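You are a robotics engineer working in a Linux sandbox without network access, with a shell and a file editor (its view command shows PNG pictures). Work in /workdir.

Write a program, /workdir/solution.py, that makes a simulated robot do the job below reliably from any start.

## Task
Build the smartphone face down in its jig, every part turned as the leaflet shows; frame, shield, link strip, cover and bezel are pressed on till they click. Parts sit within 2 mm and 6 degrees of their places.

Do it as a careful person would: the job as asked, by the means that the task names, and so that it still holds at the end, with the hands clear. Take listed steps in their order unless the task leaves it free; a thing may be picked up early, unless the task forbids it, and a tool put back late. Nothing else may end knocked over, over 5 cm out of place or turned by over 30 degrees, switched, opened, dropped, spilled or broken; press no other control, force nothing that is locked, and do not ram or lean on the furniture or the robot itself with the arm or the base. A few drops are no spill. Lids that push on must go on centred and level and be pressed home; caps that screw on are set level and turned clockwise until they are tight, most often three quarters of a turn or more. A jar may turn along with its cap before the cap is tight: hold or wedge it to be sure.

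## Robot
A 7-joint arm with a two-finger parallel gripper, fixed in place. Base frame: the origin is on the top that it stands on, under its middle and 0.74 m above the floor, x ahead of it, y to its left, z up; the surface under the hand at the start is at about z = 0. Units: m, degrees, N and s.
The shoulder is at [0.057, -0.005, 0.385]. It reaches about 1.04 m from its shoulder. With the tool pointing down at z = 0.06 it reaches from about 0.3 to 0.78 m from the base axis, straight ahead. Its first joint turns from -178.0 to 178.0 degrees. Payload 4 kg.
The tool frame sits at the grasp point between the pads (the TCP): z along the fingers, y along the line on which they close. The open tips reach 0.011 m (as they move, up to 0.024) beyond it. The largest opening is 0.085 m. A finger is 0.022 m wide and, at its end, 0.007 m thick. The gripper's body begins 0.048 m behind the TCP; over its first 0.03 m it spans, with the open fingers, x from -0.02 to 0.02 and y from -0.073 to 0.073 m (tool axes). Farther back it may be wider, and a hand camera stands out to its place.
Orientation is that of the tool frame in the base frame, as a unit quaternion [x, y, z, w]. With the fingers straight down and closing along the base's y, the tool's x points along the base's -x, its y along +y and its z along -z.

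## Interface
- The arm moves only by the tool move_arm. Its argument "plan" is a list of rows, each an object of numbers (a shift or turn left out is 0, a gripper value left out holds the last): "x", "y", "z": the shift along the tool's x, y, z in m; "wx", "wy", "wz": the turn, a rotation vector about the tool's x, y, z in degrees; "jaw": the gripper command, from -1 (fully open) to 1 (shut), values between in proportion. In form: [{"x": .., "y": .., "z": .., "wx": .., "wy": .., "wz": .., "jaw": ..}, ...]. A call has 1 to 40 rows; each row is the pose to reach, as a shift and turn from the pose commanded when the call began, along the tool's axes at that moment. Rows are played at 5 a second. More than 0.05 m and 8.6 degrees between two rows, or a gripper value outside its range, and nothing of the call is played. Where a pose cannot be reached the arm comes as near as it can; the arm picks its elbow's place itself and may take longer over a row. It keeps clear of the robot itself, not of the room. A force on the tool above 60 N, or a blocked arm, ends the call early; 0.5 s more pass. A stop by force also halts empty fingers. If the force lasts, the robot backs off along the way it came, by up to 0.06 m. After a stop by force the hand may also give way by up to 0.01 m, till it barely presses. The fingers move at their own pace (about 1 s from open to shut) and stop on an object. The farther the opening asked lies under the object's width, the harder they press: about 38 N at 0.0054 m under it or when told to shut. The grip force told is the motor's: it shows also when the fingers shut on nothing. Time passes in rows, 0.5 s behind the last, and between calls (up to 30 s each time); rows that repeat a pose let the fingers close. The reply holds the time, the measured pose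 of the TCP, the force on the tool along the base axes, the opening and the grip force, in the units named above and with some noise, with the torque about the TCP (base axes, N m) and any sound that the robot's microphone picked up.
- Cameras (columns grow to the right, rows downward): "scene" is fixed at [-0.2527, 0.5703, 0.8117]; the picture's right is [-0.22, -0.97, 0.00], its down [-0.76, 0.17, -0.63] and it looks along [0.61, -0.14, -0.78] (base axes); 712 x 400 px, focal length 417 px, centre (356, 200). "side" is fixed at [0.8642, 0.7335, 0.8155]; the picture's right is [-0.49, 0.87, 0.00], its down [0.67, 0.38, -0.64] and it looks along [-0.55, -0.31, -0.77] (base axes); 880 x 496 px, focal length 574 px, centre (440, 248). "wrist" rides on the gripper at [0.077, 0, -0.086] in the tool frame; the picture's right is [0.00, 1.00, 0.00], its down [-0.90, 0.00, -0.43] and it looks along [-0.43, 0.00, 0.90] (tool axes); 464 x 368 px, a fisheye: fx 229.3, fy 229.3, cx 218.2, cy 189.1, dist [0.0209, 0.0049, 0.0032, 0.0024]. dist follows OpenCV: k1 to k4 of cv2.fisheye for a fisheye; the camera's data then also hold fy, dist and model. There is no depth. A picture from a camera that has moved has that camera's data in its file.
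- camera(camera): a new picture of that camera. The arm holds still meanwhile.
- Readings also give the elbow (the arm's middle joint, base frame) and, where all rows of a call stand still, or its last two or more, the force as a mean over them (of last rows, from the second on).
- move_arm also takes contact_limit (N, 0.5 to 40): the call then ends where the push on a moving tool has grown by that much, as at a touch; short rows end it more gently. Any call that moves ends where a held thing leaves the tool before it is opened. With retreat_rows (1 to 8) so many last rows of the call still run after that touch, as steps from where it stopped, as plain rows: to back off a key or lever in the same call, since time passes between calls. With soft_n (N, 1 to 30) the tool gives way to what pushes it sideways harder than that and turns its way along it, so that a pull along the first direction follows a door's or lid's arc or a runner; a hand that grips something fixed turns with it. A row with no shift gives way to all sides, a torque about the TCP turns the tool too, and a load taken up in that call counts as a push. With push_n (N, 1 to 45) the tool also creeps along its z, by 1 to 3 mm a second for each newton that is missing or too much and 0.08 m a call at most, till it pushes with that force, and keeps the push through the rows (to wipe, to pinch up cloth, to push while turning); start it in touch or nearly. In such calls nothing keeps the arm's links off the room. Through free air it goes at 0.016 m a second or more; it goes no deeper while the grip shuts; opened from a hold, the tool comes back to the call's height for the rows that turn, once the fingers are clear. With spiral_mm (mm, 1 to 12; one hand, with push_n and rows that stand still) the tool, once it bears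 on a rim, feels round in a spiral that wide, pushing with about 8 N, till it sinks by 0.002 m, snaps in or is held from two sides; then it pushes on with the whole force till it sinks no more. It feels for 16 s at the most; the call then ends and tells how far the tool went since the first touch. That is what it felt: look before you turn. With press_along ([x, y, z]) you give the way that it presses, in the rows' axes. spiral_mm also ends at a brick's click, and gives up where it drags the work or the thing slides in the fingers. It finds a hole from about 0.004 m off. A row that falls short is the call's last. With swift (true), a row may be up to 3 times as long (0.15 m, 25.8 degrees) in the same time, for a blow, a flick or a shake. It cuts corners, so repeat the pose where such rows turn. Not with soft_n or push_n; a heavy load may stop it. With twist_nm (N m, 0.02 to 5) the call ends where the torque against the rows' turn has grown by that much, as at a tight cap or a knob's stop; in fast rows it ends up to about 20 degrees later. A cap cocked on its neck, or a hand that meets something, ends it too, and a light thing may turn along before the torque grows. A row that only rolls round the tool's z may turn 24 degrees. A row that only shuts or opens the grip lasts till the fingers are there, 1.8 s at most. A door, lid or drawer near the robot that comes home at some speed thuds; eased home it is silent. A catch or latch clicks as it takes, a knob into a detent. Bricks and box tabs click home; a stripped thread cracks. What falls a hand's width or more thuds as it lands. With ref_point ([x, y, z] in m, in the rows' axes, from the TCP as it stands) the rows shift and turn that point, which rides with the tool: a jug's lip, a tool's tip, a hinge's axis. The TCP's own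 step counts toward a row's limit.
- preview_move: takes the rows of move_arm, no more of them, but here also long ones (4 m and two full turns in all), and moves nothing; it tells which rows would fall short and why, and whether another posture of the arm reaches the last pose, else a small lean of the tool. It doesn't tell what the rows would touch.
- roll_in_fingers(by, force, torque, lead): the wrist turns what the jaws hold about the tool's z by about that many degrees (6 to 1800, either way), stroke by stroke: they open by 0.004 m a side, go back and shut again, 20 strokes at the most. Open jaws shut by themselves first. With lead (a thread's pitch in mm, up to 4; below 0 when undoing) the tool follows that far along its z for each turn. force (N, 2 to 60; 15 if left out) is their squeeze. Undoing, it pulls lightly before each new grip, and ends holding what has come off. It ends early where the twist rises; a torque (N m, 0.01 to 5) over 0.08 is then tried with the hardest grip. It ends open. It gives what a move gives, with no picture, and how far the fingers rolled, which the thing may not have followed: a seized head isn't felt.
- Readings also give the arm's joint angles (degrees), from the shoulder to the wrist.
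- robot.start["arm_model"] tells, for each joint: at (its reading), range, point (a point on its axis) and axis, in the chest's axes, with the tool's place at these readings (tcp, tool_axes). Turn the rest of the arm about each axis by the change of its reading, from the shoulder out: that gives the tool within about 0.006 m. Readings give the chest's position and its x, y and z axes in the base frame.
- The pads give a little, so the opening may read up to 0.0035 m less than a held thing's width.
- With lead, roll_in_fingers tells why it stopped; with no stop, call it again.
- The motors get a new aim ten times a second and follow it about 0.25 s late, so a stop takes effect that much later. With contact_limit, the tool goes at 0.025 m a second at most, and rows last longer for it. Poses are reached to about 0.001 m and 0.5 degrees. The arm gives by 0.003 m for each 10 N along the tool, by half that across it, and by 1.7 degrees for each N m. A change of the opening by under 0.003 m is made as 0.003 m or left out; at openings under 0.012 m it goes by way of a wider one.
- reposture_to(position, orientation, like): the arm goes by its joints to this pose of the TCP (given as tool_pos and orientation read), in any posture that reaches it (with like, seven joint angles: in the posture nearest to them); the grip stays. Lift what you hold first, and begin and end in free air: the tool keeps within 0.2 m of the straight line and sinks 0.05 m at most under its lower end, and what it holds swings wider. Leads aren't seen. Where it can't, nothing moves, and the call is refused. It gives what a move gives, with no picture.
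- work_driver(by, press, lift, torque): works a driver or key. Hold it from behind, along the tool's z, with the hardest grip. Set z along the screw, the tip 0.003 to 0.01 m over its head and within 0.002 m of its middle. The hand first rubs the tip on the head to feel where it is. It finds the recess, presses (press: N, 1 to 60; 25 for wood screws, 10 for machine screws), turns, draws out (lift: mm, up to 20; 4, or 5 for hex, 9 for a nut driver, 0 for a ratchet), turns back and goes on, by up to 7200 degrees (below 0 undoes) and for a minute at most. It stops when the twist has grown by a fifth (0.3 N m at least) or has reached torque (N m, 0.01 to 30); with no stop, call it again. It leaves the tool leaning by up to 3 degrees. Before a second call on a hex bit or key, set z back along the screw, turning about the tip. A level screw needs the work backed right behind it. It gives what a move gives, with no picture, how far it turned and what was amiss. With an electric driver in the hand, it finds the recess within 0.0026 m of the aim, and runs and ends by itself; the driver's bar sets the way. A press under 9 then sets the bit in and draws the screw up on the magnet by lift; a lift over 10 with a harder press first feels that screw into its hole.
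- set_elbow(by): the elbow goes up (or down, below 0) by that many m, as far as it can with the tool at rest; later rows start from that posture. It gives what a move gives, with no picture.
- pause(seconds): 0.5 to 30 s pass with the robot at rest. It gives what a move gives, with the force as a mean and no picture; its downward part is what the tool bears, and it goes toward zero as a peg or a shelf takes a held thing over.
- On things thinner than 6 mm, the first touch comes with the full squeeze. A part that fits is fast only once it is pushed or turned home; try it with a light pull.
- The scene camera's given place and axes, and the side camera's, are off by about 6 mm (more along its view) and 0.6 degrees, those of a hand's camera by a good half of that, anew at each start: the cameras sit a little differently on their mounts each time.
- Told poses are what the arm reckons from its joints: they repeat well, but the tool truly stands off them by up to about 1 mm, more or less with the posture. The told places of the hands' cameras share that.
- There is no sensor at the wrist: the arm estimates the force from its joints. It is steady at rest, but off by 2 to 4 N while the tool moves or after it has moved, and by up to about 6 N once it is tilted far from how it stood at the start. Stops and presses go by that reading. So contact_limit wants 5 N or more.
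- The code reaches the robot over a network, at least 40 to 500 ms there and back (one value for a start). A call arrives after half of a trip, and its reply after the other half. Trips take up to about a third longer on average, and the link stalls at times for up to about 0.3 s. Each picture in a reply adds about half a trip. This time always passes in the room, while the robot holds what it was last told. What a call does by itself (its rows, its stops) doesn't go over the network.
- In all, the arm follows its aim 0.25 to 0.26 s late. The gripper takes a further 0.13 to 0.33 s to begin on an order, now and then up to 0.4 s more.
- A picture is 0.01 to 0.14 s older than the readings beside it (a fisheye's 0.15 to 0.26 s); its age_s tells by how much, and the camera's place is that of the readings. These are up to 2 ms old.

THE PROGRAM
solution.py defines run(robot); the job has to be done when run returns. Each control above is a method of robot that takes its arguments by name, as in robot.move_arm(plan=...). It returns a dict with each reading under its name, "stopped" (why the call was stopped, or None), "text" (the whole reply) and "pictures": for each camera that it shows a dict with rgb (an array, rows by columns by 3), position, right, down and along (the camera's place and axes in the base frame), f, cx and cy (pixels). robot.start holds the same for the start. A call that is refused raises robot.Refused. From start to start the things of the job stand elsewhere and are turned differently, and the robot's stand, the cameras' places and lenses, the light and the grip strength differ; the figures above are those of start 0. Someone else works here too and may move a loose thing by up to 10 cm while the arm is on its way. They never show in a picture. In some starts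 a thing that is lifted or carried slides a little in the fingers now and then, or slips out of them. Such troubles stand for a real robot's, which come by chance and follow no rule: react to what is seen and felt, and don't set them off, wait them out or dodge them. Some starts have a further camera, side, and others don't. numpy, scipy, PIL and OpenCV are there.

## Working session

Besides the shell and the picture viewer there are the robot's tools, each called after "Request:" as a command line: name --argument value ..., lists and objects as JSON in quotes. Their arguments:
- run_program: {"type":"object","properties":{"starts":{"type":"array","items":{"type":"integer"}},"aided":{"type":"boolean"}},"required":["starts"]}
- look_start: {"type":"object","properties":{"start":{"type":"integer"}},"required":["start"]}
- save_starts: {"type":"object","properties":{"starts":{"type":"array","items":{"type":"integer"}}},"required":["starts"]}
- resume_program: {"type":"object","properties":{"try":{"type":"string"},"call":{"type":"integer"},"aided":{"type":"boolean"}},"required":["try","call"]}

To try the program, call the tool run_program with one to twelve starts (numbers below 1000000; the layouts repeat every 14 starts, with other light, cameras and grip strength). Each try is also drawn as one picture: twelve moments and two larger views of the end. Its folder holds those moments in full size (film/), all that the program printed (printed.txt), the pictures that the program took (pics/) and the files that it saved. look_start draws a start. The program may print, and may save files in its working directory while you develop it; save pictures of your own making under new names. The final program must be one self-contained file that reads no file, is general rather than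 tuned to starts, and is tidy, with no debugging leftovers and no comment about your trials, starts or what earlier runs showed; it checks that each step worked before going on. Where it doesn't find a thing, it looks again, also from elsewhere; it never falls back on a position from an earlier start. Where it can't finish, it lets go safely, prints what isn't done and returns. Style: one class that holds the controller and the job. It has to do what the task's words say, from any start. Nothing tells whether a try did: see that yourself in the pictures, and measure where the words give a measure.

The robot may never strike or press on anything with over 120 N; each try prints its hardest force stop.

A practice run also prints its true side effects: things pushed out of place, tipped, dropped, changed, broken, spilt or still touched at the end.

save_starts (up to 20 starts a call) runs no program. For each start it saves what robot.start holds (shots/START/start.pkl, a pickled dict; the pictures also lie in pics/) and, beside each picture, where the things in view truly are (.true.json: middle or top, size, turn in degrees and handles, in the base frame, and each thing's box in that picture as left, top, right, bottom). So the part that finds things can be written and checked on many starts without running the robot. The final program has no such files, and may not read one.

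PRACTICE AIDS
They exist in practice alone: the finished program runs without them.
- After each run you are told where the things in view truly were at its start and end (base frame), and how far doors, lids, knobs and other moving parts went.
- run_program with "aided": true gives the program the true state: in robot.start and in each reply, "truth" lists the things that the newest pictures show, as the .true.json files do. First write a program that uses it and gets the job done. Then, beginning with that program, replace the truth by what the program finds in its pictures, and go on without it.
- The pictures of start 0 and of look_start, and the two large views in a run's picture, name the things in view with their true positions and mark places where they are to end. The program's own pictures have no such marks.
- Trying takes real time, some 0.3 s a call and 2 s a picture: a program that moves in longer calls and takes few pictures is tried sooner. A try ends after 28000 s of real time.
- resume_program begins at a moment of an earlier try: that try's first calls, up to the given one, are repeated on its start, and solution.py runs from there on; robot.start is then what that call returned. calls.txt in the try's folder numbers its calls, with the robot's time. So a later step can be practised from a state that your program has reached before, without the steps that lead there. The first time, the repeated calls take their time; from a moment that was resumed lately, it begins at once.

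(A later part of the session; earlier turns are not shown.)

```bash
cd /workdir && cat src/30_arm.py src/50_plan.py
```

```text
    # ------------------------------------------------------------------ the arm's reach

    def forward(self, joints):
        """The tool's pose at these joint angles, and a point and the axis of each joint."""
        pose, points, axes = np.eye(4), [], []
        for (point, axis, zero), angle in zip(self.chain, joints):
            points.append(self.apply(pose, point))
            axes.append(pose[:3, :3] @ axis)
            step = self.pose(turn=axis * (angle - zero))
            step[:3, 3] = point - step[:3, :3] @ point
            pose = pose @ step
        return pose @ self.chain_end, np.array(points), np.array(axes)

    def wrist_of(self, tool):
        """Where the wrist's middle is, seen from the shoulder."""
        return tool[..., :3, 3] - .3095 * tool[..., :3, 2] - self.shoulder

    def postures(self, tool):
        """Joint angles with the elbow up that reach a pose clear of their stops and of the leaflet, best first."""
        wrist = self.wrist_of(tool)
        if not .247 < np.linalg.norm(wrist) < .729:
            return
        bearing, free = np.arctan2(wrist[1], wrist[0]), [0, 1, 3, 4, 5, 6]
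        for swivel in np.array([0, -.3, .3, -.6, -.9]) * (1 if bearing > 0 else -1):
            joints = np.array([bearing, .6, swivel, 1.6, 0, .9, self.yaw_of(tool @ FACE_DOWN) - bearing + np.pi])
            for _ in range(40):
                pose, points, axes = self.forward(joints)
                error = np.r_[tool[:3, 3] - pose[:3, 3], .3 * cv2.Rodrigues(tool[:3, :3] @ pose[:3, :3].T)[0].ravel()]
                if np.linalg.norm(error) < 1e-4:
                    joints = (joints + np.pi) % (2 * np.pi) - np.pi
                    inside = (joints > self.limits[:, 0] + 3 * DEG) & (joints < self.limits[:, 1] - 3 * DEG)
                    if inside.all() and self.leaflet_gap(joints) > .025:
                        yield joints
                    break
                jacobian = np.c_[np.cross(axes, pose[:3, 3] - points), .3 * axes].T[:, free]
                step = jacobian.T @ np.linalg.solve(jacobian @ jacobian.T + 1e-5 * np.eye(6), error)
                joints[free] += step * min(1, .4 / abs(step).max())
                joints[3] = max(joints[3], .05)

    def reaches(self, tool):
        """Whether the arm can take up a pose. Near the base, the robot is asked whether it would meet itself."""
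        if next(self.postures(tool), None) is None:
            return False
        if np.linalg.norm(tool[:2, 3]) > .42:
            return True
        try:
            verdict = self.robot.preview_move(plan=self.rows_to([tool]))['text']
        except self.robot.Refused:
            return False
        return 'every row is in reach' in verdict or 'another posture' in verdict

    def leaflet_gap(self, joints):
        """How far the forearm, the hand and its camera stay from the leaflet."""
        if self.leaflet is None:
            return 1.0
        tool, points, _ = self.forward(joints)
        wrist = self.wrist_of(tool) + self.shoulder
        balls = np.r_[np.linspace(points[3], wrist, 5), np.linspace(wrist, self.apply(tool, np.array([0, 0, -.02])), 6),
                      [self.apply(tool, CAMERA)]]
        beyond = abs(self.apply(np.linalg.inv(self.leaflet), balls)) - LEAFLET
        return (np.linalg.norm(np.maximum(beyond, 0), axis=1) - np.r_[[.05] * 5, [.06] * 6, .03]).min()

    def hand_points(self, width):
        """Points on the edges of the hand and of its camera, along the tool's axes."""
        _, middles, halves = self.hand_boxes(None, width)
        return np.r_[(middles[:, None] + halves[:, None] * EDGES).reshape(-1, 3), CAMERA + .022 * EDGES]

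    def corners_of(self, name):
        return (CORNERS + (0, 0, 1)) * self.models[name]['size'] / 2

    def load_points(self, tool):
        """Points on the edges of the hand, and the corners of what it holds."""
        points = self.hand_points(self.width)
        if self.held:
            points = np.r_[points, self.apply(self.grip, self.corners_of(self.held))]
        return self.apply(tool, points)

    def lowest(self, tool):
        return self.load_points(tool)[:, 2].min() - self.table

    def lifted(self, tool):
        """The pose, raised as far as it takes to pass over all that lies on the table."""
        return self.shifted(tool, (0, 0, max(0, CRUISE - self.lowest(tool))))

    # ------------------------------------------------------------------ moving

    def note(self, reply):
        self.tool = self.pose(reply['tool_pos'], Rotation.from_quat(reply['orientation']).as_rotvec())
        self.joints = np.radians(reply['joint angles'])
        self.width, self.force = reply['width'], np.array(reply.get('mean force', reply['force']))
        self.reply = reply
        if self.held:
            self.place(self.held, self.tool @ self.grip)

    def command(self, control, **arguments):
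        """Uses one of the robot's controls and keeps the readings that come back."""
        try:
            self.note(getattr(self.robot, control)(**arguments))
        except self.robot.Refused as refusal:
            raise OutOfReach(f'{control} was refused: {refusal}') from None
        self.snaps += self.reply['text'].count('snap')
        if self.reply['stopped']:
            self.aim = self.tool
        if self.held and (self.reply['gripper_force'] < 1.5 or self.width < self.held_width - 1.5 * MM):
            name, self.held = self.held, None
            self.let_lie(name)
            self.astray.add(name)
            raise Trouble(f'the {name} slipped out of the fingers')

    def rows_to(self, poses):
        return [dict(zip(('x', 'y', 'z', 'wx', 'wy', 'wz'), np.r_[shift, turn / DEG].tolist()))
                for shift, turn in (self.gap(self.aim, pose) for pose in poses)]

    def follow(self, poses, **options):
        """Moves the tool through poses, one for each row, and keeps track of the pose that the arm is aiming at."""
        self.command('move_arm', plan=self.rows_to(poses), **options)
        if not self.reply['stopped']:
            self.aim = poses[-1]
            if np.linalg.norm(self.gap(self.tool, self.aim)[0]) > .008 + .0006 * np.linalg.norm(self.force):
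                self.aim = self.tool

    def glide(self, target, step=.025, rest=0, **options):
        """Moves the tool in a straight line, by a step for each row, and lets it rest there for some rows."""
        shift, turn = self.gap(self.aim, target)
        count = min(40 - rest, int(max(np.linalg.norm(shift) / step, np.linalg.norm(turn) / (7 * DEG))) + 1)
        shares = np.minimum(np.arange(1, count + rest + 1) / count, 1)
        self.follow([self.aim @ self.pose(shift * share, turn * share) for share in shares], **options)

    def settle(self, target, tolerance=.3 * MM, tries=3):
        """Corrects the aim till the readings agree with the target."""
        for _ in range(tries):
            shift, turn = self.gap(self.tool, target)
            if np.linalg.norm(shift) < tolerance and np.linalg.norm(turn) < .4 * DEG:
                return
            self.glide(self.aim @ self.pose(.8 * shift, .8 * turn), rest=3)

    def swing(self, target, splits=3):
        """Goes to a pose by the joints, in several hops where one would sag or graze the leaflet."""
        for goal in itertools.islice(self.postures(target), 3):
            path = np.linspace(self.joints, goal, 9)[1:-1]
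            points = np.vstack([self.load_points(self.forward(joints)[0]) for joints in path])
            sags = points[:, 2].min() < self.table + .032 or self.headroom(points, self.held).min() < .005
            grazes = min(self.leaflet_gap(joints) for joints in path) < .015
            if splits and (sags or grazes):
                middle = self.lifted(self.forward(path[3])[0])
                if grazes:
                    middle = self.shifted(middle, .08 * self.leaflet[:3, 2])
                for spread in (0, .2, .4):
                    stop = self.shifted(middle, spread * middle[:3, 3] * (1, 1, 0))
                    if self.reaches(stop):
                        self.swing(stop, splits - 1)
                        return self.swing(target, splits - 1)
            try:
                self.command('reposture_to', position=target[:3, 3].tolist(), like=np.degrees(goal).tolist(),
                             orientation=Rotation.from_matrix(target[:3, :3]).as_quat().tolist())
            except OutOfReach:
                continue
            if self.reply['stopped'] or np.linalg.norm(self.gap(self.tool, target)[0]) > 5 * MM:
                self.aim = self.tool
                raise Trouble(f'the arm did not arrive: {self.reply["stopped"]}')
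            self.aim = target
            return
        raise OutOfReach('the arm finds no way there')

    def rise(self):
        """Goes straight up to cruising height."""
        if self.lowest(self.tool) < CRUISE - 3 * MM:
            self.glide(self.lifted(self.aim), step=.01)

    def climb(self, height):
        """Goes well up, with the elbow on top, from where the arm can turn every way."""
        self.glide(self.shifted(self.aim, (0, 0, max(0, height - self.lowest(self.aim)))))
        if abs(self.joints[2]) > 35 * DEG:
            self.command('set_elbow', by=.3)

    def travel(self, target):
        """Goes to cruising height over a pose, by a higher way where there is no low one."""
        self.rise()
        goal = self.lifted(target)
        try:
            self.swing(goal)
        except OutOfReach:
            self.climb(.16)
            self.swing(self.shifted(goal, (0, 0, .11)))
            self.glide(goal)
            if np.linalg.norm(self.gap(self.tool, goal)[0]) > 5 * MM:
                raise

    def open_to(self, width):
        self.command('move_arm', plan=[{'jaw': float(np.clip(1 - width / .0425, -1, 1))}])

    # ------------------------------------------------------------------ looking

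    def picture(self):
        """A picture from the hand camera, taken once the arm has come to rest."""
        self.command('pause', seconds=.5)
        picture = self.robot.camera(camera='wrist')['pictures']['wrist']
        return self.view_of(picture, self.hand_boxes(self.tool, self.width))

    def outward(self, point):
        """The axis to turn about so that fingers over a point lean away from the arm's base."""
        way = (point - self.shoulder)[:2]
        return np.array([way[1], -way[0], 0]) / np.linalg.norm(way)

    def spin_of(self, tool):
        """Roughly the last joint's angle at a pose."""
        wrist = self.wrist_of(tool)
        return (self.yaw_of(tool @ FACE_DOWN) - np.arctan2(wrist[1], wrist[0])) % (2 * np.pi) - np.pi

    def look_at(self, point, distance, side=0, spin=None, slant=17):
        """Takes a picture of a point from some degrees to one side, with the last joint near an angle.
        The line of sight slants toward the fingers by some degrees, which brings the point toward the picture's middle.
        """
        spin = self.joints[6] if spin is None else spin
        sight = CAMERA + distance * Rotation.from_euler('yx', (-slant, side), degrees=True).apply((0, 0, 1))
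        options = []
        for yaw, lean in itertools.product(range(0, 360, 10), (0, 12, 24, 36, 48, -12, -24)):
            tool = self.pose(turn=self.outward(point) * lean * DEG) @ self.pose(turn=(0, 0, yaw * DEG)) @ FACE_DOWN
            tool = self.lifted(self.shifted(tool, point - self.apply(tool, sight)))
            eye = self.apply(tool, CAMERA) - point
            flatness = max(0, np.arccos(eye[2] / np.linalg.norm(eye)) - 28 * DEG)
            options.append((abs(lean) * DEG + 1.5 * flatness + .2 * abs(self.spin_of(tool) - spin), tool))
        tools = (tool for _, tool in sorted(options, key=lambda option: option[0]) if self.reaches(tool))
        for tool in itertools.islice(tools, 0, 40, 3):
            with contextlib.suppress(OutOfReach):
                self.travel(tool)
                return dict(self.picture(), middle=point)
        raise OutOfReach('no place to look from')

    # ------------------------------------------------------------------ choosing a grip

    @functools.lru_cache(maxsize=64)
    def finger_points(self, width, play, inset=-.3 * MM, half=.0117):
        """Points on the finger tips all the way from holding a width to being play wider, and on the rest of the hand."""
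        across = np.arange(-inset, 8 * MM + play / 2, 1.2 * MM)
        reach = self.tip_reach(width + 2 * np.clip(across - 7 * MM, 0, play / 2))
        tips = [(x, side * (width / 2 + y), z) for x in np.linspace(-half, half, 17) for side in (-1, 1)
                for y, z in zip(across, reach)]
        flanks = [(x, y, z - rise) for x, y, z in tips if abs(x) == half for rise in (.003, .007, .012, .018, .026)]
        return np.r_[tips, flanks, self.hand_points(width + play)]

    def hold_pose(self, width, turn, offset=0.0, pitch=0.0, roll=0.0):
        """The tool's pose on a part, with the lowest corner of its finger tips level with the part's underside."""
        pose = self.pose(turn=(0, 0, turn)) @ self.pose((offset, 0, 0)) @ FACE_DOWN @ self.pose(turn=(roll, 0, 0))
        pose = pose @ self.pose(turn=(0, pitch, 0)) @ self.pose((.011 * np.clip(pitch / .35, -1, 1), 0, BLUNT - self.tip_reach(width)))
        corners = np.array([(x, y, self.tip_reach(width)) for x in (-.011, .011) for y in (-width / 2, width / 2)])
        return self.shifted(pose, (0, 0, -self.apply(pose, corners)[:, 2].min()))

    @functools.lru_cache(maxsize=None)
    def ways_to_hold(self, width, length):
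        """The ways to put the fingers round a plate, plainest first, as arrays:
        the cost, the width held, the pitch, the roll, the pose for taking and the pose once the pads have squared it.
        """
        ways = []
        for quarter, share, pitch, roll in itertools.product(
                range(4), np.linspace(-1, 1, 9), range(-50, 61, 10), (0, -3, 3, -6, 6, -10, 10, -15, 15)):
            across, along = (width, length) if quarter % 2 else (length, width)
            if across < .061:
                span = max(min(.4 * along, along / 2 - 2.5 * MM), 6 * MM * (abs(pitch) < 20))
                holds = [self.hold_pose(across, quarter * np.pi / 2, share * span, pitch * DEG, lean * DEG) for lean in (roll, 0)]
                cost = share ** 2 * (1 + 10 * span) + max(pitch / 15, -pitch / 12) + abs(roll) / 3
                ways.append((cost, across, pitch * DEG, roll * DEG, *holds))
        return [np.array(column) for column in zip(*sorted(ways, key=lambda way: way[0]))]

    def plan_grip(self, name, pose, seat=None, ask=True):
        """The best way to take a part that lies at a pose and to set it on a seat, if one is given; or None."""
        flank, least = self.models[name]['flank'], 1.1 if self.models[name]['size'].max() < SMALL else 1.6
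        ways = self.ways_to_hold(*self.models[name]['shape'][0, 2:4])
        ends = np.array([pose @ ways[4]] + ([] if seat is None else [seat @ ways[5]]))
        stretches = np.linalg.norm(self.wrist_of(ends), axis=-1)
        usable = ((stretches > .247) & (stretches < .729) & (ends[..., 2, 2] < -.45) & (abs(ends[..., 2, 1]) < .6)).all(0)
        costs = ways[0] + 60 * np.maximum(0, stretches - .7).sum(0)
        best, failed = dict(cost=np.inf), self.failed_holds[name]
        for index in sorted(np.flatnonzero(usable), key=lambda index: costs[index]):
            cost, (width, pitch, roll, taking, setting) = costs[index], (column[index] for column in ways[1:])
            if cost >= best['cost']:
                break
            top = flank - BLUNT * np.cos(pitch) - width * abs(np.sin(roll))
            lift = -self.headroom(self.apply(pose @ taking, self.finger_points(width, PLAY)), name).min() / pose[2, 2]
            lift, drop = max(lift, top - min(3 * MM + 2 * MM * abs(pitch), flank + .4 * MM)), 0
            if seat is not None and lift < top + .5 * MM:
                needed = -self.headroom(self.apply(seat @ setting, self.finger_points(width, RELEASE, .5 * MM)), name).min()
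                if seat[2, 2] > .9:
                    wanted = min(needed + .3 * MM, max(top - 2 * MM, needed - MM), top - (least + .3 * len(failed)) * MM)
                    lift = max(lift, wanted, needed - 2.5 * MM)
                drop = max(0, needed - lift * seat[2, 2])
            bite = top - lift
            hold = self.shifted(taking, (0, 0, lift))
            firmness = bite / MM + np.interp(abs(pitch) / DEG, *PITCH_BITE)
            cost += 4 * (1 + len(failed)) * max(0, 1.2 - firmness) + max(0, 2 - bite / MM) + drop / MM
            cost += sum(2.5 for earlier in failed if abs(earlier - hold)[:3, :3].max() < .1)
            if bite < -.5 * MM or drop > 2.6 * MM or cost >= best['cost']:
                continue
            tools = [pose @ hold] + ([] if seat is None else [seat @ self.shifted(setting, (0, 0, lift))])
            tools += [self.lifted(tool) for tool in tools]
            joints = list(itertools.takewhile(lambda found: found is not None, (next(self.postures(tool), None) for tool in tools)))
            if len(joints) == len(tools):
                cost += sum(abs(posture[2]) / 2 + max(0, abs(posture[6]) - 2.8) / 2
                            + (posture[3] > 125 * DEG and abs(posture[4]) > 70 * DEG) for posture in joints)
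                cost += .1 * (abs(joints[0][6] - self.joints[6]) + abs(joints[1][6] - joints[0][6]))
                if cost < best['cost'] and (not ask or all(self.reaches(tool) for tool in tools)):
                    best = dict(cost=cost, hold=hold, width=width, bite=bite)
        return best if 'hold' in best else None

    def free_spots(self, name, room=0.0):
        """Poses on the trays' stands where a part would lie firmly with some room round it, nearest first."""
        stands = [self.poses['large tray'] @ self.pose((x, 0, .011)) for x in (0, .046, .092)]
        stands += [self.stand_of(other) for other in STANDS]
        feet = CORNERS * np.append(self.models[name]['size'][:2] * ((.3, .48) if name == 'cover' else .3) + room, 0)
        spots = [stand @ self.pose(turn=(0, 0, turn)) for stand in stands for turn in np.arange(4) * np.pi / 2]
        return sorted((spot for spot in spots if abs(self.headroom(self.apply(spot, feet), name)).max() < .5 * MM
                       and self.headroom(self.underside(name, spot, 3 * MM + room), name).min() > -.5 * MM),
                      key=lambda spot: np.linalg.norm((spot - self.poses[name])[:2, 3]))

    def plan_move(self, name, spots):
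        """The best grip for moving a part to one of some spots, each given with a cost of its own; or None."""
        plans = [(self.plan_grip(name, self.poses[name], spot, ask=False), spot, extra) for spot, extra in spots]
        best = dict(cost=np.inf)
        for cost, spot, extra in sorted(((plan['cost'] + extra, spot, extra) for plan, spot, extra in plans if plan),
                                        key=lambda option: option[0]):
            plan = cost < best['cost'] and self.plan_grip(name, self.poses[name], spot)
            if plan and plan['cost'] + extra < best['cost']:
                best = dict(plan, spot=spot, cost=plan['cost'] + extra)
        return best if 'spot' in best else None

    def plan_detour(self, name):
        """The best grip for moving a part to a free spot, from which it can go on to its seat; or None."""
        upright, spots = self.upright(name), []
        for spot in self.free_spots(name, 0 if upright else .011)[:12]:
            onward = self.plan_grip(name, spot, self.seat_of(name) if upright else None, ask=False)
            if onward and (upright or np.linalg.norm((spot - self.poses[name])[:2, 3]) > .02):
                spots.append((spot, onward['cost'] + 1))
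        return self.plan_move(name, spots)

    def plan_righting(self, name):
        """The best grip for turning a part from its face onto an edge, or from an edge upright, on a free spot; or None.
        A part that is too thin to stand is let go a little higher up, and leaning so far that it topples upright.
        """
        up, thin = self.models[name]['frame'][:3, 2], self.models[name]['size'][2] < 3.5 * MM
        turns = np.radians(TUMBLES[1:]) * (1.25 if thin else 1) if up[2] < -.5 else [np.cross(up, (0, 0, 60 * DEG))]
        spots = []
        for spot, turn in itertools.product(self.free_spots(name, .011)[:12], turns):
            corners = self.apply(self.pose(turn=turn), self.corners_of(name))
            spot = spot @ self.pose(-np.append(corners.mean(0)[:2], corners[:, 2].min() - .014 * thin), turn)
            spots.append((spot, 2 * np.linalg.norm((spot - self.poses[name])[:2, 3])))
        return self.plan_move(name, spots)

    # ------------------------------------------------------------------ choosing a push

    def awkwardness(self, name, pose):
        """How hard a part would be to pick up at a pose. Where it can't be, the less the arm falls short the better."""
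        plan = self.plan_grip(name, pose, ask=False)
        holds = self.ways_to_hold(*self.models[name]['shape'][0, 2:4])[5]
        stretch = np.linalg.norm(self.wrist_of(pose @ holds), axis=1).min()
        cramped = 40 * max(0, .3 - np.linalg.norm((pose[:3, 3] - self.shoulder)[:2]))
        return cramped + (plan['cost'] if plan else 30 + 300 * max(0, stretch - .68))

    def push_poses(self, name, yaw, contact, way):
        """The tool's poses before and after it pushes a point on the side of a part with that yaw along a way,
        with the lower of its two fingers as it leans outward; or None.
        """
        direction, top = way / np.linalg.norm(way), contact[2] + self.models[name]['flank']
        fingers = self.finger_points(PUSH_OPENING, 0)
        for lean, turn in itertools.product((24, 32, 40), (-np.pi / 2, np.pi / 2)):
            tool = self.pose(turn=self.outward(contact) * lean * DEG) @ self.pose(turn=(0, 0, yaw + turn)) @ FACE_DOWN
            points = self.apply(tool, fingers)
            tool = self.shifted(tool, np.append(contact[:2], top - .007) - points[points[:, 2].argmin()])
            points = self.apply(tool, fingers)
            ahead = ((points[points[:, 2] < top] - contact) @ direction).max()
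            path = [self.shifted(tool, share * way - (ahead + 3 * MM * (1 - share)) * direction) for share in (0, .5, 1)]
            lift = max(0, 1.5 * MM - min(self.headroom(self.apply(stop, fingers), name).min() for stop in path))
            path = [self.shifted(stop, (0, 0, lift)) for stop in path[::2]]
            if lift < 4 * MM and all(self.reaches(stop) for stop in path + [self.lifted(path[0])]):
                return path
        return None

    def shoves(self, name, pose):
        """The ways to move a part on from a pose without lifting it: (effort, the pose that it is likely to end in, the action).
        A finger that pulls a tall part toward the arm leans on its edge, and so drags it more than it turns it.
        """
        width, length, height = self.models[name]['size']
        inward = np.cross((0, 0, -1), self.outward(pose[:3, 3]))
        for share, bearing, turn in itertools.product((.1, .25, .5), range(0, 360, 60), (0, -25, 25) if length < SMALL else (0,)):
            shift = share * max(.025, (width + length) / 2) * self.pose(turn=(0, 0, bearing * DEG))[:3, :3] @ inward
            goal = self.pose(pose[:3, 3] + shift, (0, 0, turn * DEG)) @ self.pose(-pose[:3, 3]) @ pose
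            yield 1 + share + abs(turn) / 60, goal, functools.partial(self.slide, name, goal)
        for side, end, distance in itertools.product((-1, 1), (-1, 1), (.01, .02, .031)) if length > .1 else ():
            way = -side * distance * self.level(pose)[:3, 0]
            path = self.push_poses(name, self.yaw_of(pose), self.apply(pose, np.array([side * width / 2, .4 * end * length, 0])), way)
            turning = .2 if way @ inward > 0 and height > .006 else 1
            pivot = np.array([0, -.55 * end * length, 0])
            goal = pose @ self.pose(pivot, (0, 0, turning * side * end * distance / (.95 * length))) @ self.pose(-pivot)
            goal = self.shifted(goal, (1 - turning) * way)
            if path:
                yield 1, goal, functools.partial(self.push, name, goal, *path)

    def overlap(self, name, pose):
        """The share of a part's underside that would be within other things at a pose."""
        return (self.headroom(self.underside(name, pose, -MM), name) < -1.5 * MM).mean()

    def plan_shove(self, name):
        """The first of up to four shoves after which a part is easiest to pick up: (its awkwardness then, the action); or None."""
        overlap, series, ends = self.overlap(name, self.poses[name]), [(0, 0, self.poses[name], None)], []
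        for _ in range(4):
            options = []
            for _, spent, pose, first in series:
                for effort, goal, action in self.shoves(name, pose):
                    if all(self.overlap(name, stop) <= overlap for stop in ((pose + goal) / 2, goal)):
                        effort += spent + sum(4 for other, earlier in self.shoved
                                              if other == name and abs(self.apply(earlier - goal, self.corners_of(name))).max() < .004)
                        options.append((self.awkwardness(name, goal) + effort, effort, goal, first or action))
            series = []
            for option in sorted(options, key=lambda option: option[0]):
                if len(series) < (2 if self.models[name]['size'].max() < SMALL else 5) and all(abs(self.apply(option[2] - kept[2], self.corners_of(name))).max() > .008 for kept in series):
                    series.append(option)
            ends += [(total, action) for total, _, _, action in series[:1]]
            if not series or series[0][0] - series[0][1] < AWKWARD:
                break
        return min(ends, key=lambda end: end[0], default=None)
```

```bash
cd /workdir && head -230 src/40_find.py
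```

```text
    # ------------------------------------------------------------------ getting to know the bench

    def find_jig(self):
        """Finds the jig from afar and confirms it from above."""
        self.glide(self.shifted(self.tool, (0, 0, max(0, .38 - self.tool[2, 3]))))
        for bearing in (None, -50, 0, 50):
            if bearing is not None:
                self.swing(self.pose(self.shoulder + .4 * self.pose(turn=(0, 0, bearing * DEG))[:3, 0]) @ FACE_DOWN)
            found = [guess for view in self.fixed_views() + [self.picture()]
                     for guess in self.candidates('jig', view, (.35, 0), .6, PAD[2], 2)]
            for _, guess in sorted(found, key=lambda guess: -guess[0])[:2]:
                with contextlib.suppress(OutOfReach):
                    view = self.look_at(guess[:3, 3], .47)
                    pose, share = self.sight_jig(view, guess)
                    if share > .4 and self.colour_score('jig', pose, [view]) > .35:
                        return pose
        raise Trouble('the jig is nowhere to be seen')

    def sight_jig(self, view, guess):
        pose = self.candidates('jig', view, guess[:3, 3], .13, PAD[2], 1)[0][1]
        return self.fit('jig', pose, [view], (20, 20, 10, 2, 2, 10), (10, 8, 6, 4, 3, 2))

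    def calibrate(self, jig):
        """Learns from the jig how the hand camera truly sits and how it shows colours."""
        views, sightings = [], []
        first = 2.3 if self.joints[6] > 0 else -2.3
        for distance, side, share in ((.25, 0, 1), (.14, 15, 1), (.14, -15, .33), (.25, 0, -.33), (.14, 15, -.33), (.14, -15, -1)):
            views.append(self.look_at(self.apply(jig, PAD), distance, side, first * share))
            jig = self.level(self.sight_jig(views[-1], jig)[0])
            sightings.append(jig[:3, 3].copy())
        rows = [np.c_[np.eye(3), -self.eye_of(view)[:3, :3]] for view in views] + [np.eye(6)[2], .05 * np.eye(6)[3:]]
        solution = np.linalg.lstsq(np.vstack(rows), np.concatenate(sightings + [np.zeros(4)]), rcond=None)[0]
        jig[:3, 3], self.mount = solution[:3], self.mount @ self.pose(solution[3:])
        jig, _ = self.fit('jig', jig, views, (5, 5, 1, .3, .3, 3), (6, 5, 4, 3, 2), calibrate=True)
        jig[2, 3] = self.feel_height(self.apply(jig, PAD)) - PAD[2]
        jig, share = self.fit('jig', self.level(jig), views, (5, 5, .005, .3, .3, 3), (5, 4, 3, 2, 2), calibrate=True)
        if share < .55:
            raise Trouble('the views of the jig do not agree')
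        margin = np.stack(np.meshgrid((-.042, .042), np.linspace(-.06, .06, 30), .0135), -1).reshape(-1, 3)
        slate = np.median(np.vstack([self.colours_at(view, self.apply(jig, margin)) for view in views]), 0)
        self.balance = self.balance * np.float32(COLOURS['slate'][0] / slate * np.sqrt(slate.mean() / 85))
        label = np.stack(np.meshgrid(np.linspace(-.03, .03, 40), np.linspace(-.079, -.071, 8), .0135), -1).reshape(-1, 3)
        self.poses['jig'] = max((self.level(jig) @ self.pose(turn=(0, 0, turn)) for turn in (0, np.pi)), key=lambda end: sum(
            self.colours_at(view, self.apply(end, label)).mean(1).std() for view in views[::3]))
        self.table = jig[2, 3]

    def colours_at(self, view, points):
        return self.sample(view, self.project(view, points)[0][None])[0]

    def feel_height(self, point):
        """The height at which the shut fingers touch a surface that is seen at a point."""
        self.open_to(0)
        tool = self.pose(point + (0, 0, self.tip_reach(0)), (0, 0, self.yaw_of(self.tool @ FACE_DOWN))) @ FACE_DOWN
        self.travel(tool)
        self.glide(self.shifted(tool, (0, 0, .008)), step=.008)
        self.glide(self.shifted(tool, (0, 0, -.012)), step=.6 * MM, contact_limit=6)
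        touched = self.reply['stopped']
        height = self.tool[2, 3] - self.tip_reach(0)
        self.glide(self.lifted(self.tool), step=.012)
        self.open_to(.085)
        if not touched:
            raise Trouble('the fingers felt nothing where the jig was seen')
        return height

    def fixed_views(self):
        """New pictures from the cameras that stand in the room."""
        return [self.view_of(self.robot.camera(camera=name)['pictures'][name]) for name in self.cameras]

    def survey(self, rows=(-.04,)):
        """Looks over the bench on both sides of the jig."""
        self.overview = []
        for y, x in itertools.product(rows, (0, -.22, -.44, .22, .44)):
            with contextlib.suppress(OutOfReach):
                self.overview.append(self.look_at(self.apply(self.poses['jig'], np.array([x, y, .01])), .27))

    def overview_of(self, pose, radius=.24):
        return [view for view in self.overview if np.linalg.norm((view['middle'] - pose[:3, 3])[:2]) < radius]

    def find_leaflet(self):
        """Finds the leaflet, which leans back behind the jig, by its pale face and the table round its foot."""
        lean = self.pose(turn=(62 * DEG, 0, 0)) @ self.pose((0, LEAFLET[1], 0))
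        face = self.apply(lean, np.stack(np.meshgrid(np.linspace(-.2, .2, 15), (-.14, -.125, -.08), 0), -1).reshape(-1, 3))
        ground = np.array([(x, y, 0) for x in np.linspace(-.2, .2, 15) for y in (-.008, -.02)]
                          + [(a * x, y, 0) for a in (-1, 1) for x in (.22, .235) for y in (0, .01, .02)])
        options = np.array([self.poses['jig'] @ self.pose((x, y, 0), (0, 0, yaw * DEG)) for x, y, yaw in itertools.product(
            np.arange(-.12, .121, .015), np.arange(.11, .3, .01), range(-27, 28, 3))])
        points = np.einsum('nij,pj->npi', options[:, :3, :3], np.r_[face, ground]) + options[:, None, :3, 3]
        score = 0
        for view in self.fixed_views() + self.overview:
            pixels, seen = self.project(view, points)
            rgb = self.sample(view, pixels)
            paleness = self.likeness(rgb, 'white') - self.likeness(rgb, 'table')
            score = score + (seen * paleness) @ np.r_[np.ones(len(face)), -np.ones(len(ground))]
        self.leaflet = options[np.argmax(score)] @ lean

    def find_trays(self):
        """Finds the two blue trays. The small one is known by the parts on its stands."""
        found = sorted((guess for view in self.overview for guess in self.candidates(
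            'large tray', view, view['middle'], .12, .008, 1)), key=lambda guess: -guess[0])
        first = found[0][1]
        second = next((pose for _, pose in found if np.linalg.norm(pose[:3, 3] - first[:3, 3]) > .25), first)
        options = []
        for places in ((first, second), (second, first)):
            for name, pose in zip(TRAYS, places):
                pose[2, 3] = self.table
                self.poses[name] = self.turned_like(name, pose, self.poses['jig'])
                self.track_tray(name, self.overview_of(pose, .3), 15)
            stocked = sum(self.colour_score(name, self.stand_of(name), self.overview_of(self.stand_of(name))) for name in STANDS)
            options.append((stocked, dict(self.poses)))
        self.poses = max(options, key=lambda option: option[0])[1]

    def track_tray(self, name, views, slack):
        """Corrects a tray's pose, which may be off by about slack mm."""
        pose, share = self.fit(name, self.poses[name], views, (slack, slack, .01, .01, .01, slack / 2),
                               (14, 12, 9, 6, 4, 3, 2) if slack > 5 else (6, 4, 3, 2), self.occluders(name, self.poses[name]))
        if slack > 5 or share > .4:
            self.poses[name] = pose

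    # ------------------------------------------------------------------ what lies where

    def rests_on(self, name, base):
        """Whether a thing is the base, or has been fitted onto it directly or through others."""
        return name == base or name in self.fitted and self.rests_on(self.seats[name][0], base)

    def place(self, name, pose):
        """Notes a thing's pose, and moves along what has been fitted onto it."""
        moved = pose @ np.linalg.inv(self.poses[name])
        for other in self.poses:
            if self.rests_on(other, name):
                self.poses[other] = moved @ self.poses[other]

    def seat_of(self, name):
        base, place = self.seats[name]
        return self.poses[base] @ self.pose(np.array(place) * MM)

    def stand_of(self, name):
        return self.poses['small tray'] @ self.pose(np.r_[STANDS[name][:2], 11] * MM)

    def top_of(self, name, pose):
        return self.apply(pose, np.array([0, 0, self.models[name]['points'][:, 2].mean()]))

    def underside(self, name, pose, margin=0.0):
        """Points all over a part's underside, and as far beyond its edges as the margin says."""
        sides = [np.linspace(-half, half, int(half / .002) + 4) for half in self.models[name]['size'][:2] / 2 + margin]
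        return self.apply(pose, np.stack(np.meshgrid(*sides, 0), -1).reshape(-1, 3))

    def turned_like(self, name, pose, reference):
        """Of the turns in which a thing looks the same, the one nearest to a reference."""
        step = 2 * np.pi / SYMMETRY.get(name, 1)
        return pose @ self.pose(turn=(0, 0, step * round((self.yaw_of(reference) - self.yaw_of(pose)) / step)))

    def headroom(self, points, *without):
        """How far points lie above the table and, for the lower ones, above the things on it, each along its own up."""
        room = points[:, 2] - self.table
        low = np.flatnonzero(room < room.min() + .045)
        points = points[low]
        least, most = points.min(0), points.max(0)
        for name, pose in self.poses.items():
            model = self.models[name]
            near = (np.maximum(least - pose[:3, 3], pose[:3, 3] - most)[:2] < .71 * model['size'].max()).all()
            if near and not any(self.rests_on(name, other) for other in without):
                local = (points - pose[:3, 3]) @ pose[:3, :3]
                over = (abs(local[:, :2]) < model['size'][:2] / 2).all(1)
                if over.any():
                    tops = np.append(model['shape'][:, 5], -1)[self.top_plate(model, local[over, :2])]
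                    room[low[over]] = np.minimum(room[low[over]], local[over, 2] - tops)
        return room

    def rested(self, name, pose, view=None):
        """Where a part would come to rest if it sank through a pose, straight down or along a view's line of sight."""
        way = self.eye_of(view)[:3, 3] - self.top_of(name, pose) if view else np.array([0, 0, 1])
        for height in np.arange(.044, -MM, -2 * MM):
            lowered = self.shifted(pose, way / way[2] * (self.table + height - pose[2, 3]))
            if np.quantile(self.headroom(self.underside(name, lowered, -MM), name), .25) < MM:
                break
        return lowered

    def let_lie(self, name):
        """Notes how a part is likely to lie after it has left the fingers."""
        own = self.poses[name] @ self.models[name]['frame']
        pose, self.models[name] = max(((own @ np.linalg.inv(model['frame']), model) for model in self.attitudes[name]),
                                      key=lambda option: option[0][2, 2])
        self.place(name, self.rested(name, self.level(pose)))

    def upright(self, name):
        return self.models[name] is self.attitudes[name][0]

    def loose(self, *without):
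        return [name for name in PARTS if name in self.poses and name not in self.fitted and name not in without]

    def lying_on(self, name):
        """The loose parts that lie on a part."""
        size, back = self.models[name]['size'], np.linalg.inv(self.poses[name])
        points = {other: self.underside(other, back @ self.poses[other], -MM) for other in self.loose(name)}
        return [other for other, local in points.items()
                if ((abs(local[:, :2]) < size[:2] / 2).all(1) & (local[:, 2] > size[2] / 2)).any()]

    def occluders(self, name, pose):
        """The boxes of the parts that may hide some of a thing at a pose."""
        moved, reach = pose @ np.linalg.inv(self.poses.get(name, pose)), .09 + .6 * self.models[name]['size'].max()
        return [self.boxes_of(other, moved @ self.poses[other] if self.rests_on(other, name) else self.poses[other])
                for other in PARTS if other in self.poses and other not in (name, self.seats.get(name, ('',))[0])
                and (self.rests_on(other, name) or np.linalg.norm((self.poses[other] - pose)[:2, 3]) < reach)]

    # ------------------------------------------------------------------ finding parts

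    def plausibility(self, name, pose):
        """Whether a part could be at a pose, from 0 to 1: not inside other things, which may look like it, nor in the air."""
        model = self.models[name]
        if model['size'].max() > .1:
            return 1.0
        level = min(.75 * model['flank'], 4.5 * MM)
        points = self.underside(name, pose @ self.pose((0, 0, level)), -1.5 * MM)
        bridging = self.fitted & {'link strip'}
        room = self.headroom(points, name, *bridging)
        in_fixed = (self.headroom(points, name, *bridging, *self.loose()) < 0).mean()
        afloat = room.min() > level + .008 and 'cover' in self.poses
        doubt = (1 - .4 * (room < 0).mean()) if self.upright(name) else .75 * (room > 0).mean() ** 3
        if name == 'shield' or not self.upright(name):
            doubt *= 1 - .7 * self.share_over(LOOKALIKES.get(model['colours'][0], ()), points, name)
        lean = self.tilt_of(pose) / ((28 + 22 * abs(model['frame'][2, 2])) * DEG)
        return doubt * (1 - in_fixed) ** 3 * (.4 if afloat else 1) / (1 + lean ** 4)

    def share_over(self, colours, points, without):
        """The share of the points that lie in or close over a surface in one of some colours."""
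        over = np.zeros(len(points), bool)
        for name in set(self.poses) - {without}:
            model, local = self.models[name], self.apply(np.linalg.inv(self.poses[name]), points)
            plates = self.top_plate(model, local[:, :2])
```

```bash
cd /workdir && tail -n +231 src/40_find.py
```

```text
            over |= (plates >= 0) & np.isin(model['colours'], colours)[plates] & (local[:, 2] < model['shape'][plates, 5] + .016)
        return over.mean()

    def rate(self, name, start, views, spread, reaches):
        """Fits a part to views from a starting pose: (rating from 0 to 1, pose)."""
        pose, share = self.fit(name, start, views, spread, reaches, self.occluders(name, start))
        for extent in (.92,) if self.upright(name) else (.92, .55):
            share *= self.colour_score(name, pose, views, self.occluders(name, pose), extent)
        return share * self.plausibility(name, pose), pose

    def guesses(self, name, views, stand=False):
        """The poses in which wide views may show a part, best first: (rating, pose)."""
        found = sorted(((score, pose, view) for view in views for score, pose in self.candidates(
            name, view, view['middle'], .16, self.table + .015, 3)), key=lambda guess: -guess[0])
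        tries = [(self.stand_of(name), (4, 4, .2, .2, .2, 2), .5)] if stand else []
        tries += [(self.rested(name, pose, view), (8, 8, 5, 8, 8, 10), 0) for _, pose, view in found[:10]]
        rated = []
        for pose, spread, bonus in tries:
            if len(rated) < 6 and all(np.linalg.norm(pose[:2, 3] - other[:2, 3]) > .008 for _, other in rated):
                near = [view for view in views if np.linalg.norm((view['middle'] - pose[:3, 3])[:2]) < .24] or views
                rating, pose = self.rate(name, pose, near, spread, (6, 4, 3, 2, 2))
                rated.append(((rating + .1 * bonus) * (1 + bonus), pose))
        return sorted(rated, key=lambda guess: -guess[0])

    def take_stock(self):
        """Notes where the overview shows each part."""
        for name in sorted(PARTS, key=lambda name: (name == 'cover', -self.models[name]['size'].prod())):
            self.poses[name] = self.turned_like(name, self.guesses(name, self.overview, name in STANDS)[0][1], self.poses['jig'])

    def search(self, name, views):
        """The places at which wide views may show a part, however it lies, best first."""
        noted, found = self.models[name], []
        for self.models[name] in self.attitudes[name]:
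            found += self.guesses(name, views)
            if max(rating for rating, _ in found) > .5:
                break
        self.models[name], places = noted, []
        for rating, pose in sorted(found, key=lambda guess: -guess[0]):
            if rating > .05 and all(np.linalg.norm((pose - other)[:2, 3]) > .02 for other in places):
                places.append(pose)
        return places[:3]

    def refine(self, name, start, views):
        """The fit to close views from a starting pose: (rating, pose). Lying flat is the likelier way."""
        pose, _ = self.fit(name, start, views, (8, 8, 8, 20, 20, 12), (10, 8, 6, 4), self.occluders(name, start))
        rating, pose = self.rate(name, pose, views, (4, 4, 4, 10, 10, 8), (3, 2, 2))
        if self.tilt_of(pose) < 9 * DEG or not self.upright(name):
            favour = 1.05 if self.upright(name) else 1.3
            flat_rating, flat = self.rate(name, self.level(pose), views, (2, 2, 2, .05, .05, 3), (4, 3, 2, 2))
            if favour * flat_rating > rating:
                return favour * flat_rating, flat
        return rating, pose

    def shows_hollow(self, name, pose, views):
        """Whether a can lies with its open side up: then its inner walls show as a dark line within a bright rim."""
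        size = self.models[name]['size']
        inset, along = np.meshgrid(np.arange(-3.5, 3.5, .25) * MM, np.linspace(-.3, .3, 25), indexing='ij')
        depths = []
        for view, axis, side in itertools.product(views, (0, 1), (-1, 1)):
            plan = np.stack([side * (size[axis] / 2 - inset), along * size[1 - axis]][::1 - 2 * axis], -1)
            rgb = self.sample(view, self.project(view, self.apply(pose, np.insert(plan, 2, size[2], -1)))[0])
            red = rgb[..., 0]
            rim = np.maximum.accumulate(red * (red > rgb[..., 1:].max(-1) + 8))
            floor = np.maximum.accumulate(red[::-1])[::-1]
            depths.append((np.maximum(np.minimum(rim, floor) - red, 0).max(0) / red.max(0)).mean())
        self.log('hollow', np.round(depths, 2))
        return np.median(depths) > .03

    def recognise(self, name, guess, views):
        """The best fit of a part to close views of a place, however it lies: (rating, pose, model)."""
        noted, rated, doubt = self.models[name], [], 1
        point = views[0]['middle']
        for model in self.attitudes[name]:
            self.models[name] = model
            found = [pose for _, pose in self.candidates(name, views[0], point, .035, point[2], 2)]
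            for index, start in enumerate([guess] + found[:1] + [self.rested(name, pose, views[0]) for pose in found]):
                if index < 2 or max(entry[0] for entry in rated) < .5:
                    for turn in (0, np.pi / 2) if name == 'shield' else (0,):
                        rating, pose = self.refine(name, start @ self.pose(turn=(0, 0, turn)), views)
                        known = model is noted and not self.upright(name) and np.linalg.norm((pose - guess)[:2, 3]) < .005
                        rated.append((rating * (1.5 if known else doubt), pose, model))
            if self.upright(name):
                doubt = 1 - max(entry[0] for entry in rated)
                if doubt < .6:
                    break
        rating, pose, model = max(rated, key=lambda entry: entry[0])
        if name == 'shield' and abs(model['frame'][2, 2]) > .5:
            self.models[name] = model
            self.models[name] = model = self.attitudes[name][int(self.shows_hollow(name, pose, views))]
            pose = pose if self.upright(name) else self.refine(name, pose, views)[1]
        self.models[name] = noted
        return rating, pose, model

    def grounded(self, name, pose, views):
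        """The pose with its height taken from what the part lies on, where that is near the height that was seen."""
        gap = self.headroom(self.underside(name, pose, -1.5 * MM), name, *self.lying_on(name)).min()
        if abs(gap) > 2 * MM or name in CLICKING and self.distance_to_seat(name, pose) < .005:
            return pose
        return self.fit(name, self.shifted(pose, (0, 0, -gap)), views, (2, 2, .02, .05, .05, 2), (3, 2, 2), self.occluders(name, pose))[0]

    def distance_to_seat(self, name, pose):
        return np.linalg.norm((pose - self.seat_of(name))[:2, 3])

    def inspect(self, name, guess, spin):
        """Looks closely at a place from two sides: (rating, pose, model, views)."""
        point, distance = self.top_of(name, guess), .135 + .2 * max(0, self.models[name]['size'].max() - .03)
        views = [self.look_at(point, distance, side, spin) for side in (-17, 17)]
        return (*self.recognise(name, guess, views), views)

    def leads(self, name):
        """Where a part may be: where it was last seen, then near there, then anywhere on the bench."""
        yield self.poses[name]
        print(f'looking for the {name}')
        place = self.poses[name][:3, 3]
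        with contextlib.suppress(OutOfReach):
            if np.linalg.norm(place - self.poses['jig'][:3, 3]) < .12:
                self.find_phone()
            yield from self.search(name, [self.look_at(place, .24, side) for side in (-12, 12)])
        for rows in ((-.04,), (.06, -.14), (.02, -.22)):
            self.survey(rows)
            for tray in TRAYS:
                self.track_tray(tray, self.overview_of(self.poses[tray], .3), 15)
            yield from self.search(name, self.overview)

    def locate(self, name):
        """Finds a part precisely, and returns the views that show it or what covers it."""
        best = 0, None, None, None
        for count, guess in enumerate(self.leads(name)):
            with contextlib.suppress(OutOfReach):
                found = self.inspect(name, guess, self.likely_spin(name, guess))
                if found[0] > .15 and np.linalg.norm((found[1] - guess)[:2, 3]) > .015:
                    found = self.inspect(name, found[1], None)
                self.log('RATING', name, round(found[0], 2), fmt(found[1]), fmt(found[2]['frame']) if found[2]['frame'][2, 2] < 1 else '')
                best = max(best, found, key=lambda entry: entry[0])
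                if best[0] > min(.36, .42 - .02 * count):
                    break
                if self.lying_on(name) and name not in self.astray:
                    return found[3]
        rating, pose, model, views = best
        if rating < .18:
            raise Stuck(f'the {name} is nowhere to be seen')
        self.models[name] = model
        self.astray.discard(name)
        self.place(name, self.turned_like(name, pose, self.poses['jig']) if self.upright(name) else pose)
        for tray in TRAYS:
            if np.linalg.norm((self.poses[tray] - pose)[:2, 3]) < .17:
                self.track_tray(tray, views, 3)
        if name in STANDS and np.linalg.norm((pose - self.stand_of(name))[:3, 3]) < 3.5 * MM:
            self.place('small tray', self.shifted(self.poses['small tray'], (pose - self.stand_of(name))[:3, 3] * (1, 1, 0)))
        self.place(name, self.grounded(name, self.poses[name], views))
        return views

    def likely_spin(self, name, pose):
        """The last joint's angle at which the hand is likely to take a part, so that it can look from there."""
        plan = self.distance_to_seat(name, pose) > .005 and self.plan_grip(name, pose, self.seat_of(name), ask=False)
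        return self.spin_of(pose @ plan['hold']) if plan else None

    def track_phone(self, views):
        """Corrects the poses of the jig and of the large parts that show in it. Returns how well the jig was seen."""
        on_top = ['cover'] if 'cover' in self.fitted else ['frame'] if 'frame' in self.fitted else ['display']
        if on_top == ['frame'] and self.held != 'link strip':  # the fingers that hold the strip hide the board
            on_top.append('main board')
        shares = []
        for name in ['jig'] + [name for name in on_top if name in self.fitted]:
            slack = 3 if name == 'jig' or self.seats[name][0] == 'battery' else .5
            pose, share = self.fit(name, self.poses[name], views, (slack, slack, .4 if name == 'jig' else .2, .1, .1, slack),
                                   (6, 4, 3, 2, 2) if slack > 1 else (2, 2, 2), self.occluders(name, self.poses[name]))
            shares.append(share)
            if share > .4:
                self.place(name, self.level(pose))
        return shares[0]

    def find_phone(self):
        """Finds the jig again after it has been moved."""
        view = self.look_at(self.poses['jig'][:3, 3], .35)
        sightings = []
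        for name in {'jig', 'display', 'frame', 'cover'} & (self.fitted | {'jig'}):
            for _, pose in self.candidates(name, view, self.poses['jig'][:3, 3], .13, self.top_of(name, self.poses[name])[2], 2):
                pose = self.shifted(pose, (0, 0, self.table - pose[2, 3]))
                pose = min((pose @ self.pose(turn=(0, 0, turn)) for turn in (0, np.pi)),
                           key=lambda end: np.linalg.norm(self.gap(self.poses['jig'], end)[1]))
                sightings.append(self.fit('jig', pose, [view], (20, 20, .1, .1, .1, 10), (10, 8, 6, 4, 3, 2)))
        pose, share = max(sightings, key=lambda sighting: sighting[1])
        if share > .3:
            self.place('jig', self.level(pose))

    def anchored(self, name, view):
        """The view with its camera's place corrected, so that what a part is set on shows where it is noted."""
        noted, base = dict(self.poses), self.seats[name][0]
        self.track_phone([view])
        moved, self.poses = noted[base] @ np.linalg.inv(self.poses[base]), noted
        return dict(view, mounted=moved @ view['mounted'])

    def misfit(self, name, views):
        """How far a part lies off its seat: sideways, in its turn, and upward at its lowest and its highest corner."""
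        self.track_phone(views)
        views = [self.anchored(name, view) for view in views]
        pose = self.poses[name]
        self.place(name, self.fit(name, pose, views, (2, 2, 2, 5, 5, 5), (3, 2, 2), self.occluders(name, pose))[0])
        between = np.linalg.inv(self.seat_of(name)) @ self.poses[name]
        heights = self.underside(name, between)[:, 2]
        self.log('MISFIT', name, fmt(between), 'rise', round(heights.max() / MM, 2))
        return abs(between[:2, 3]).max(), abs(self.yaw_of(between)), heights.min(), heights.max()
```

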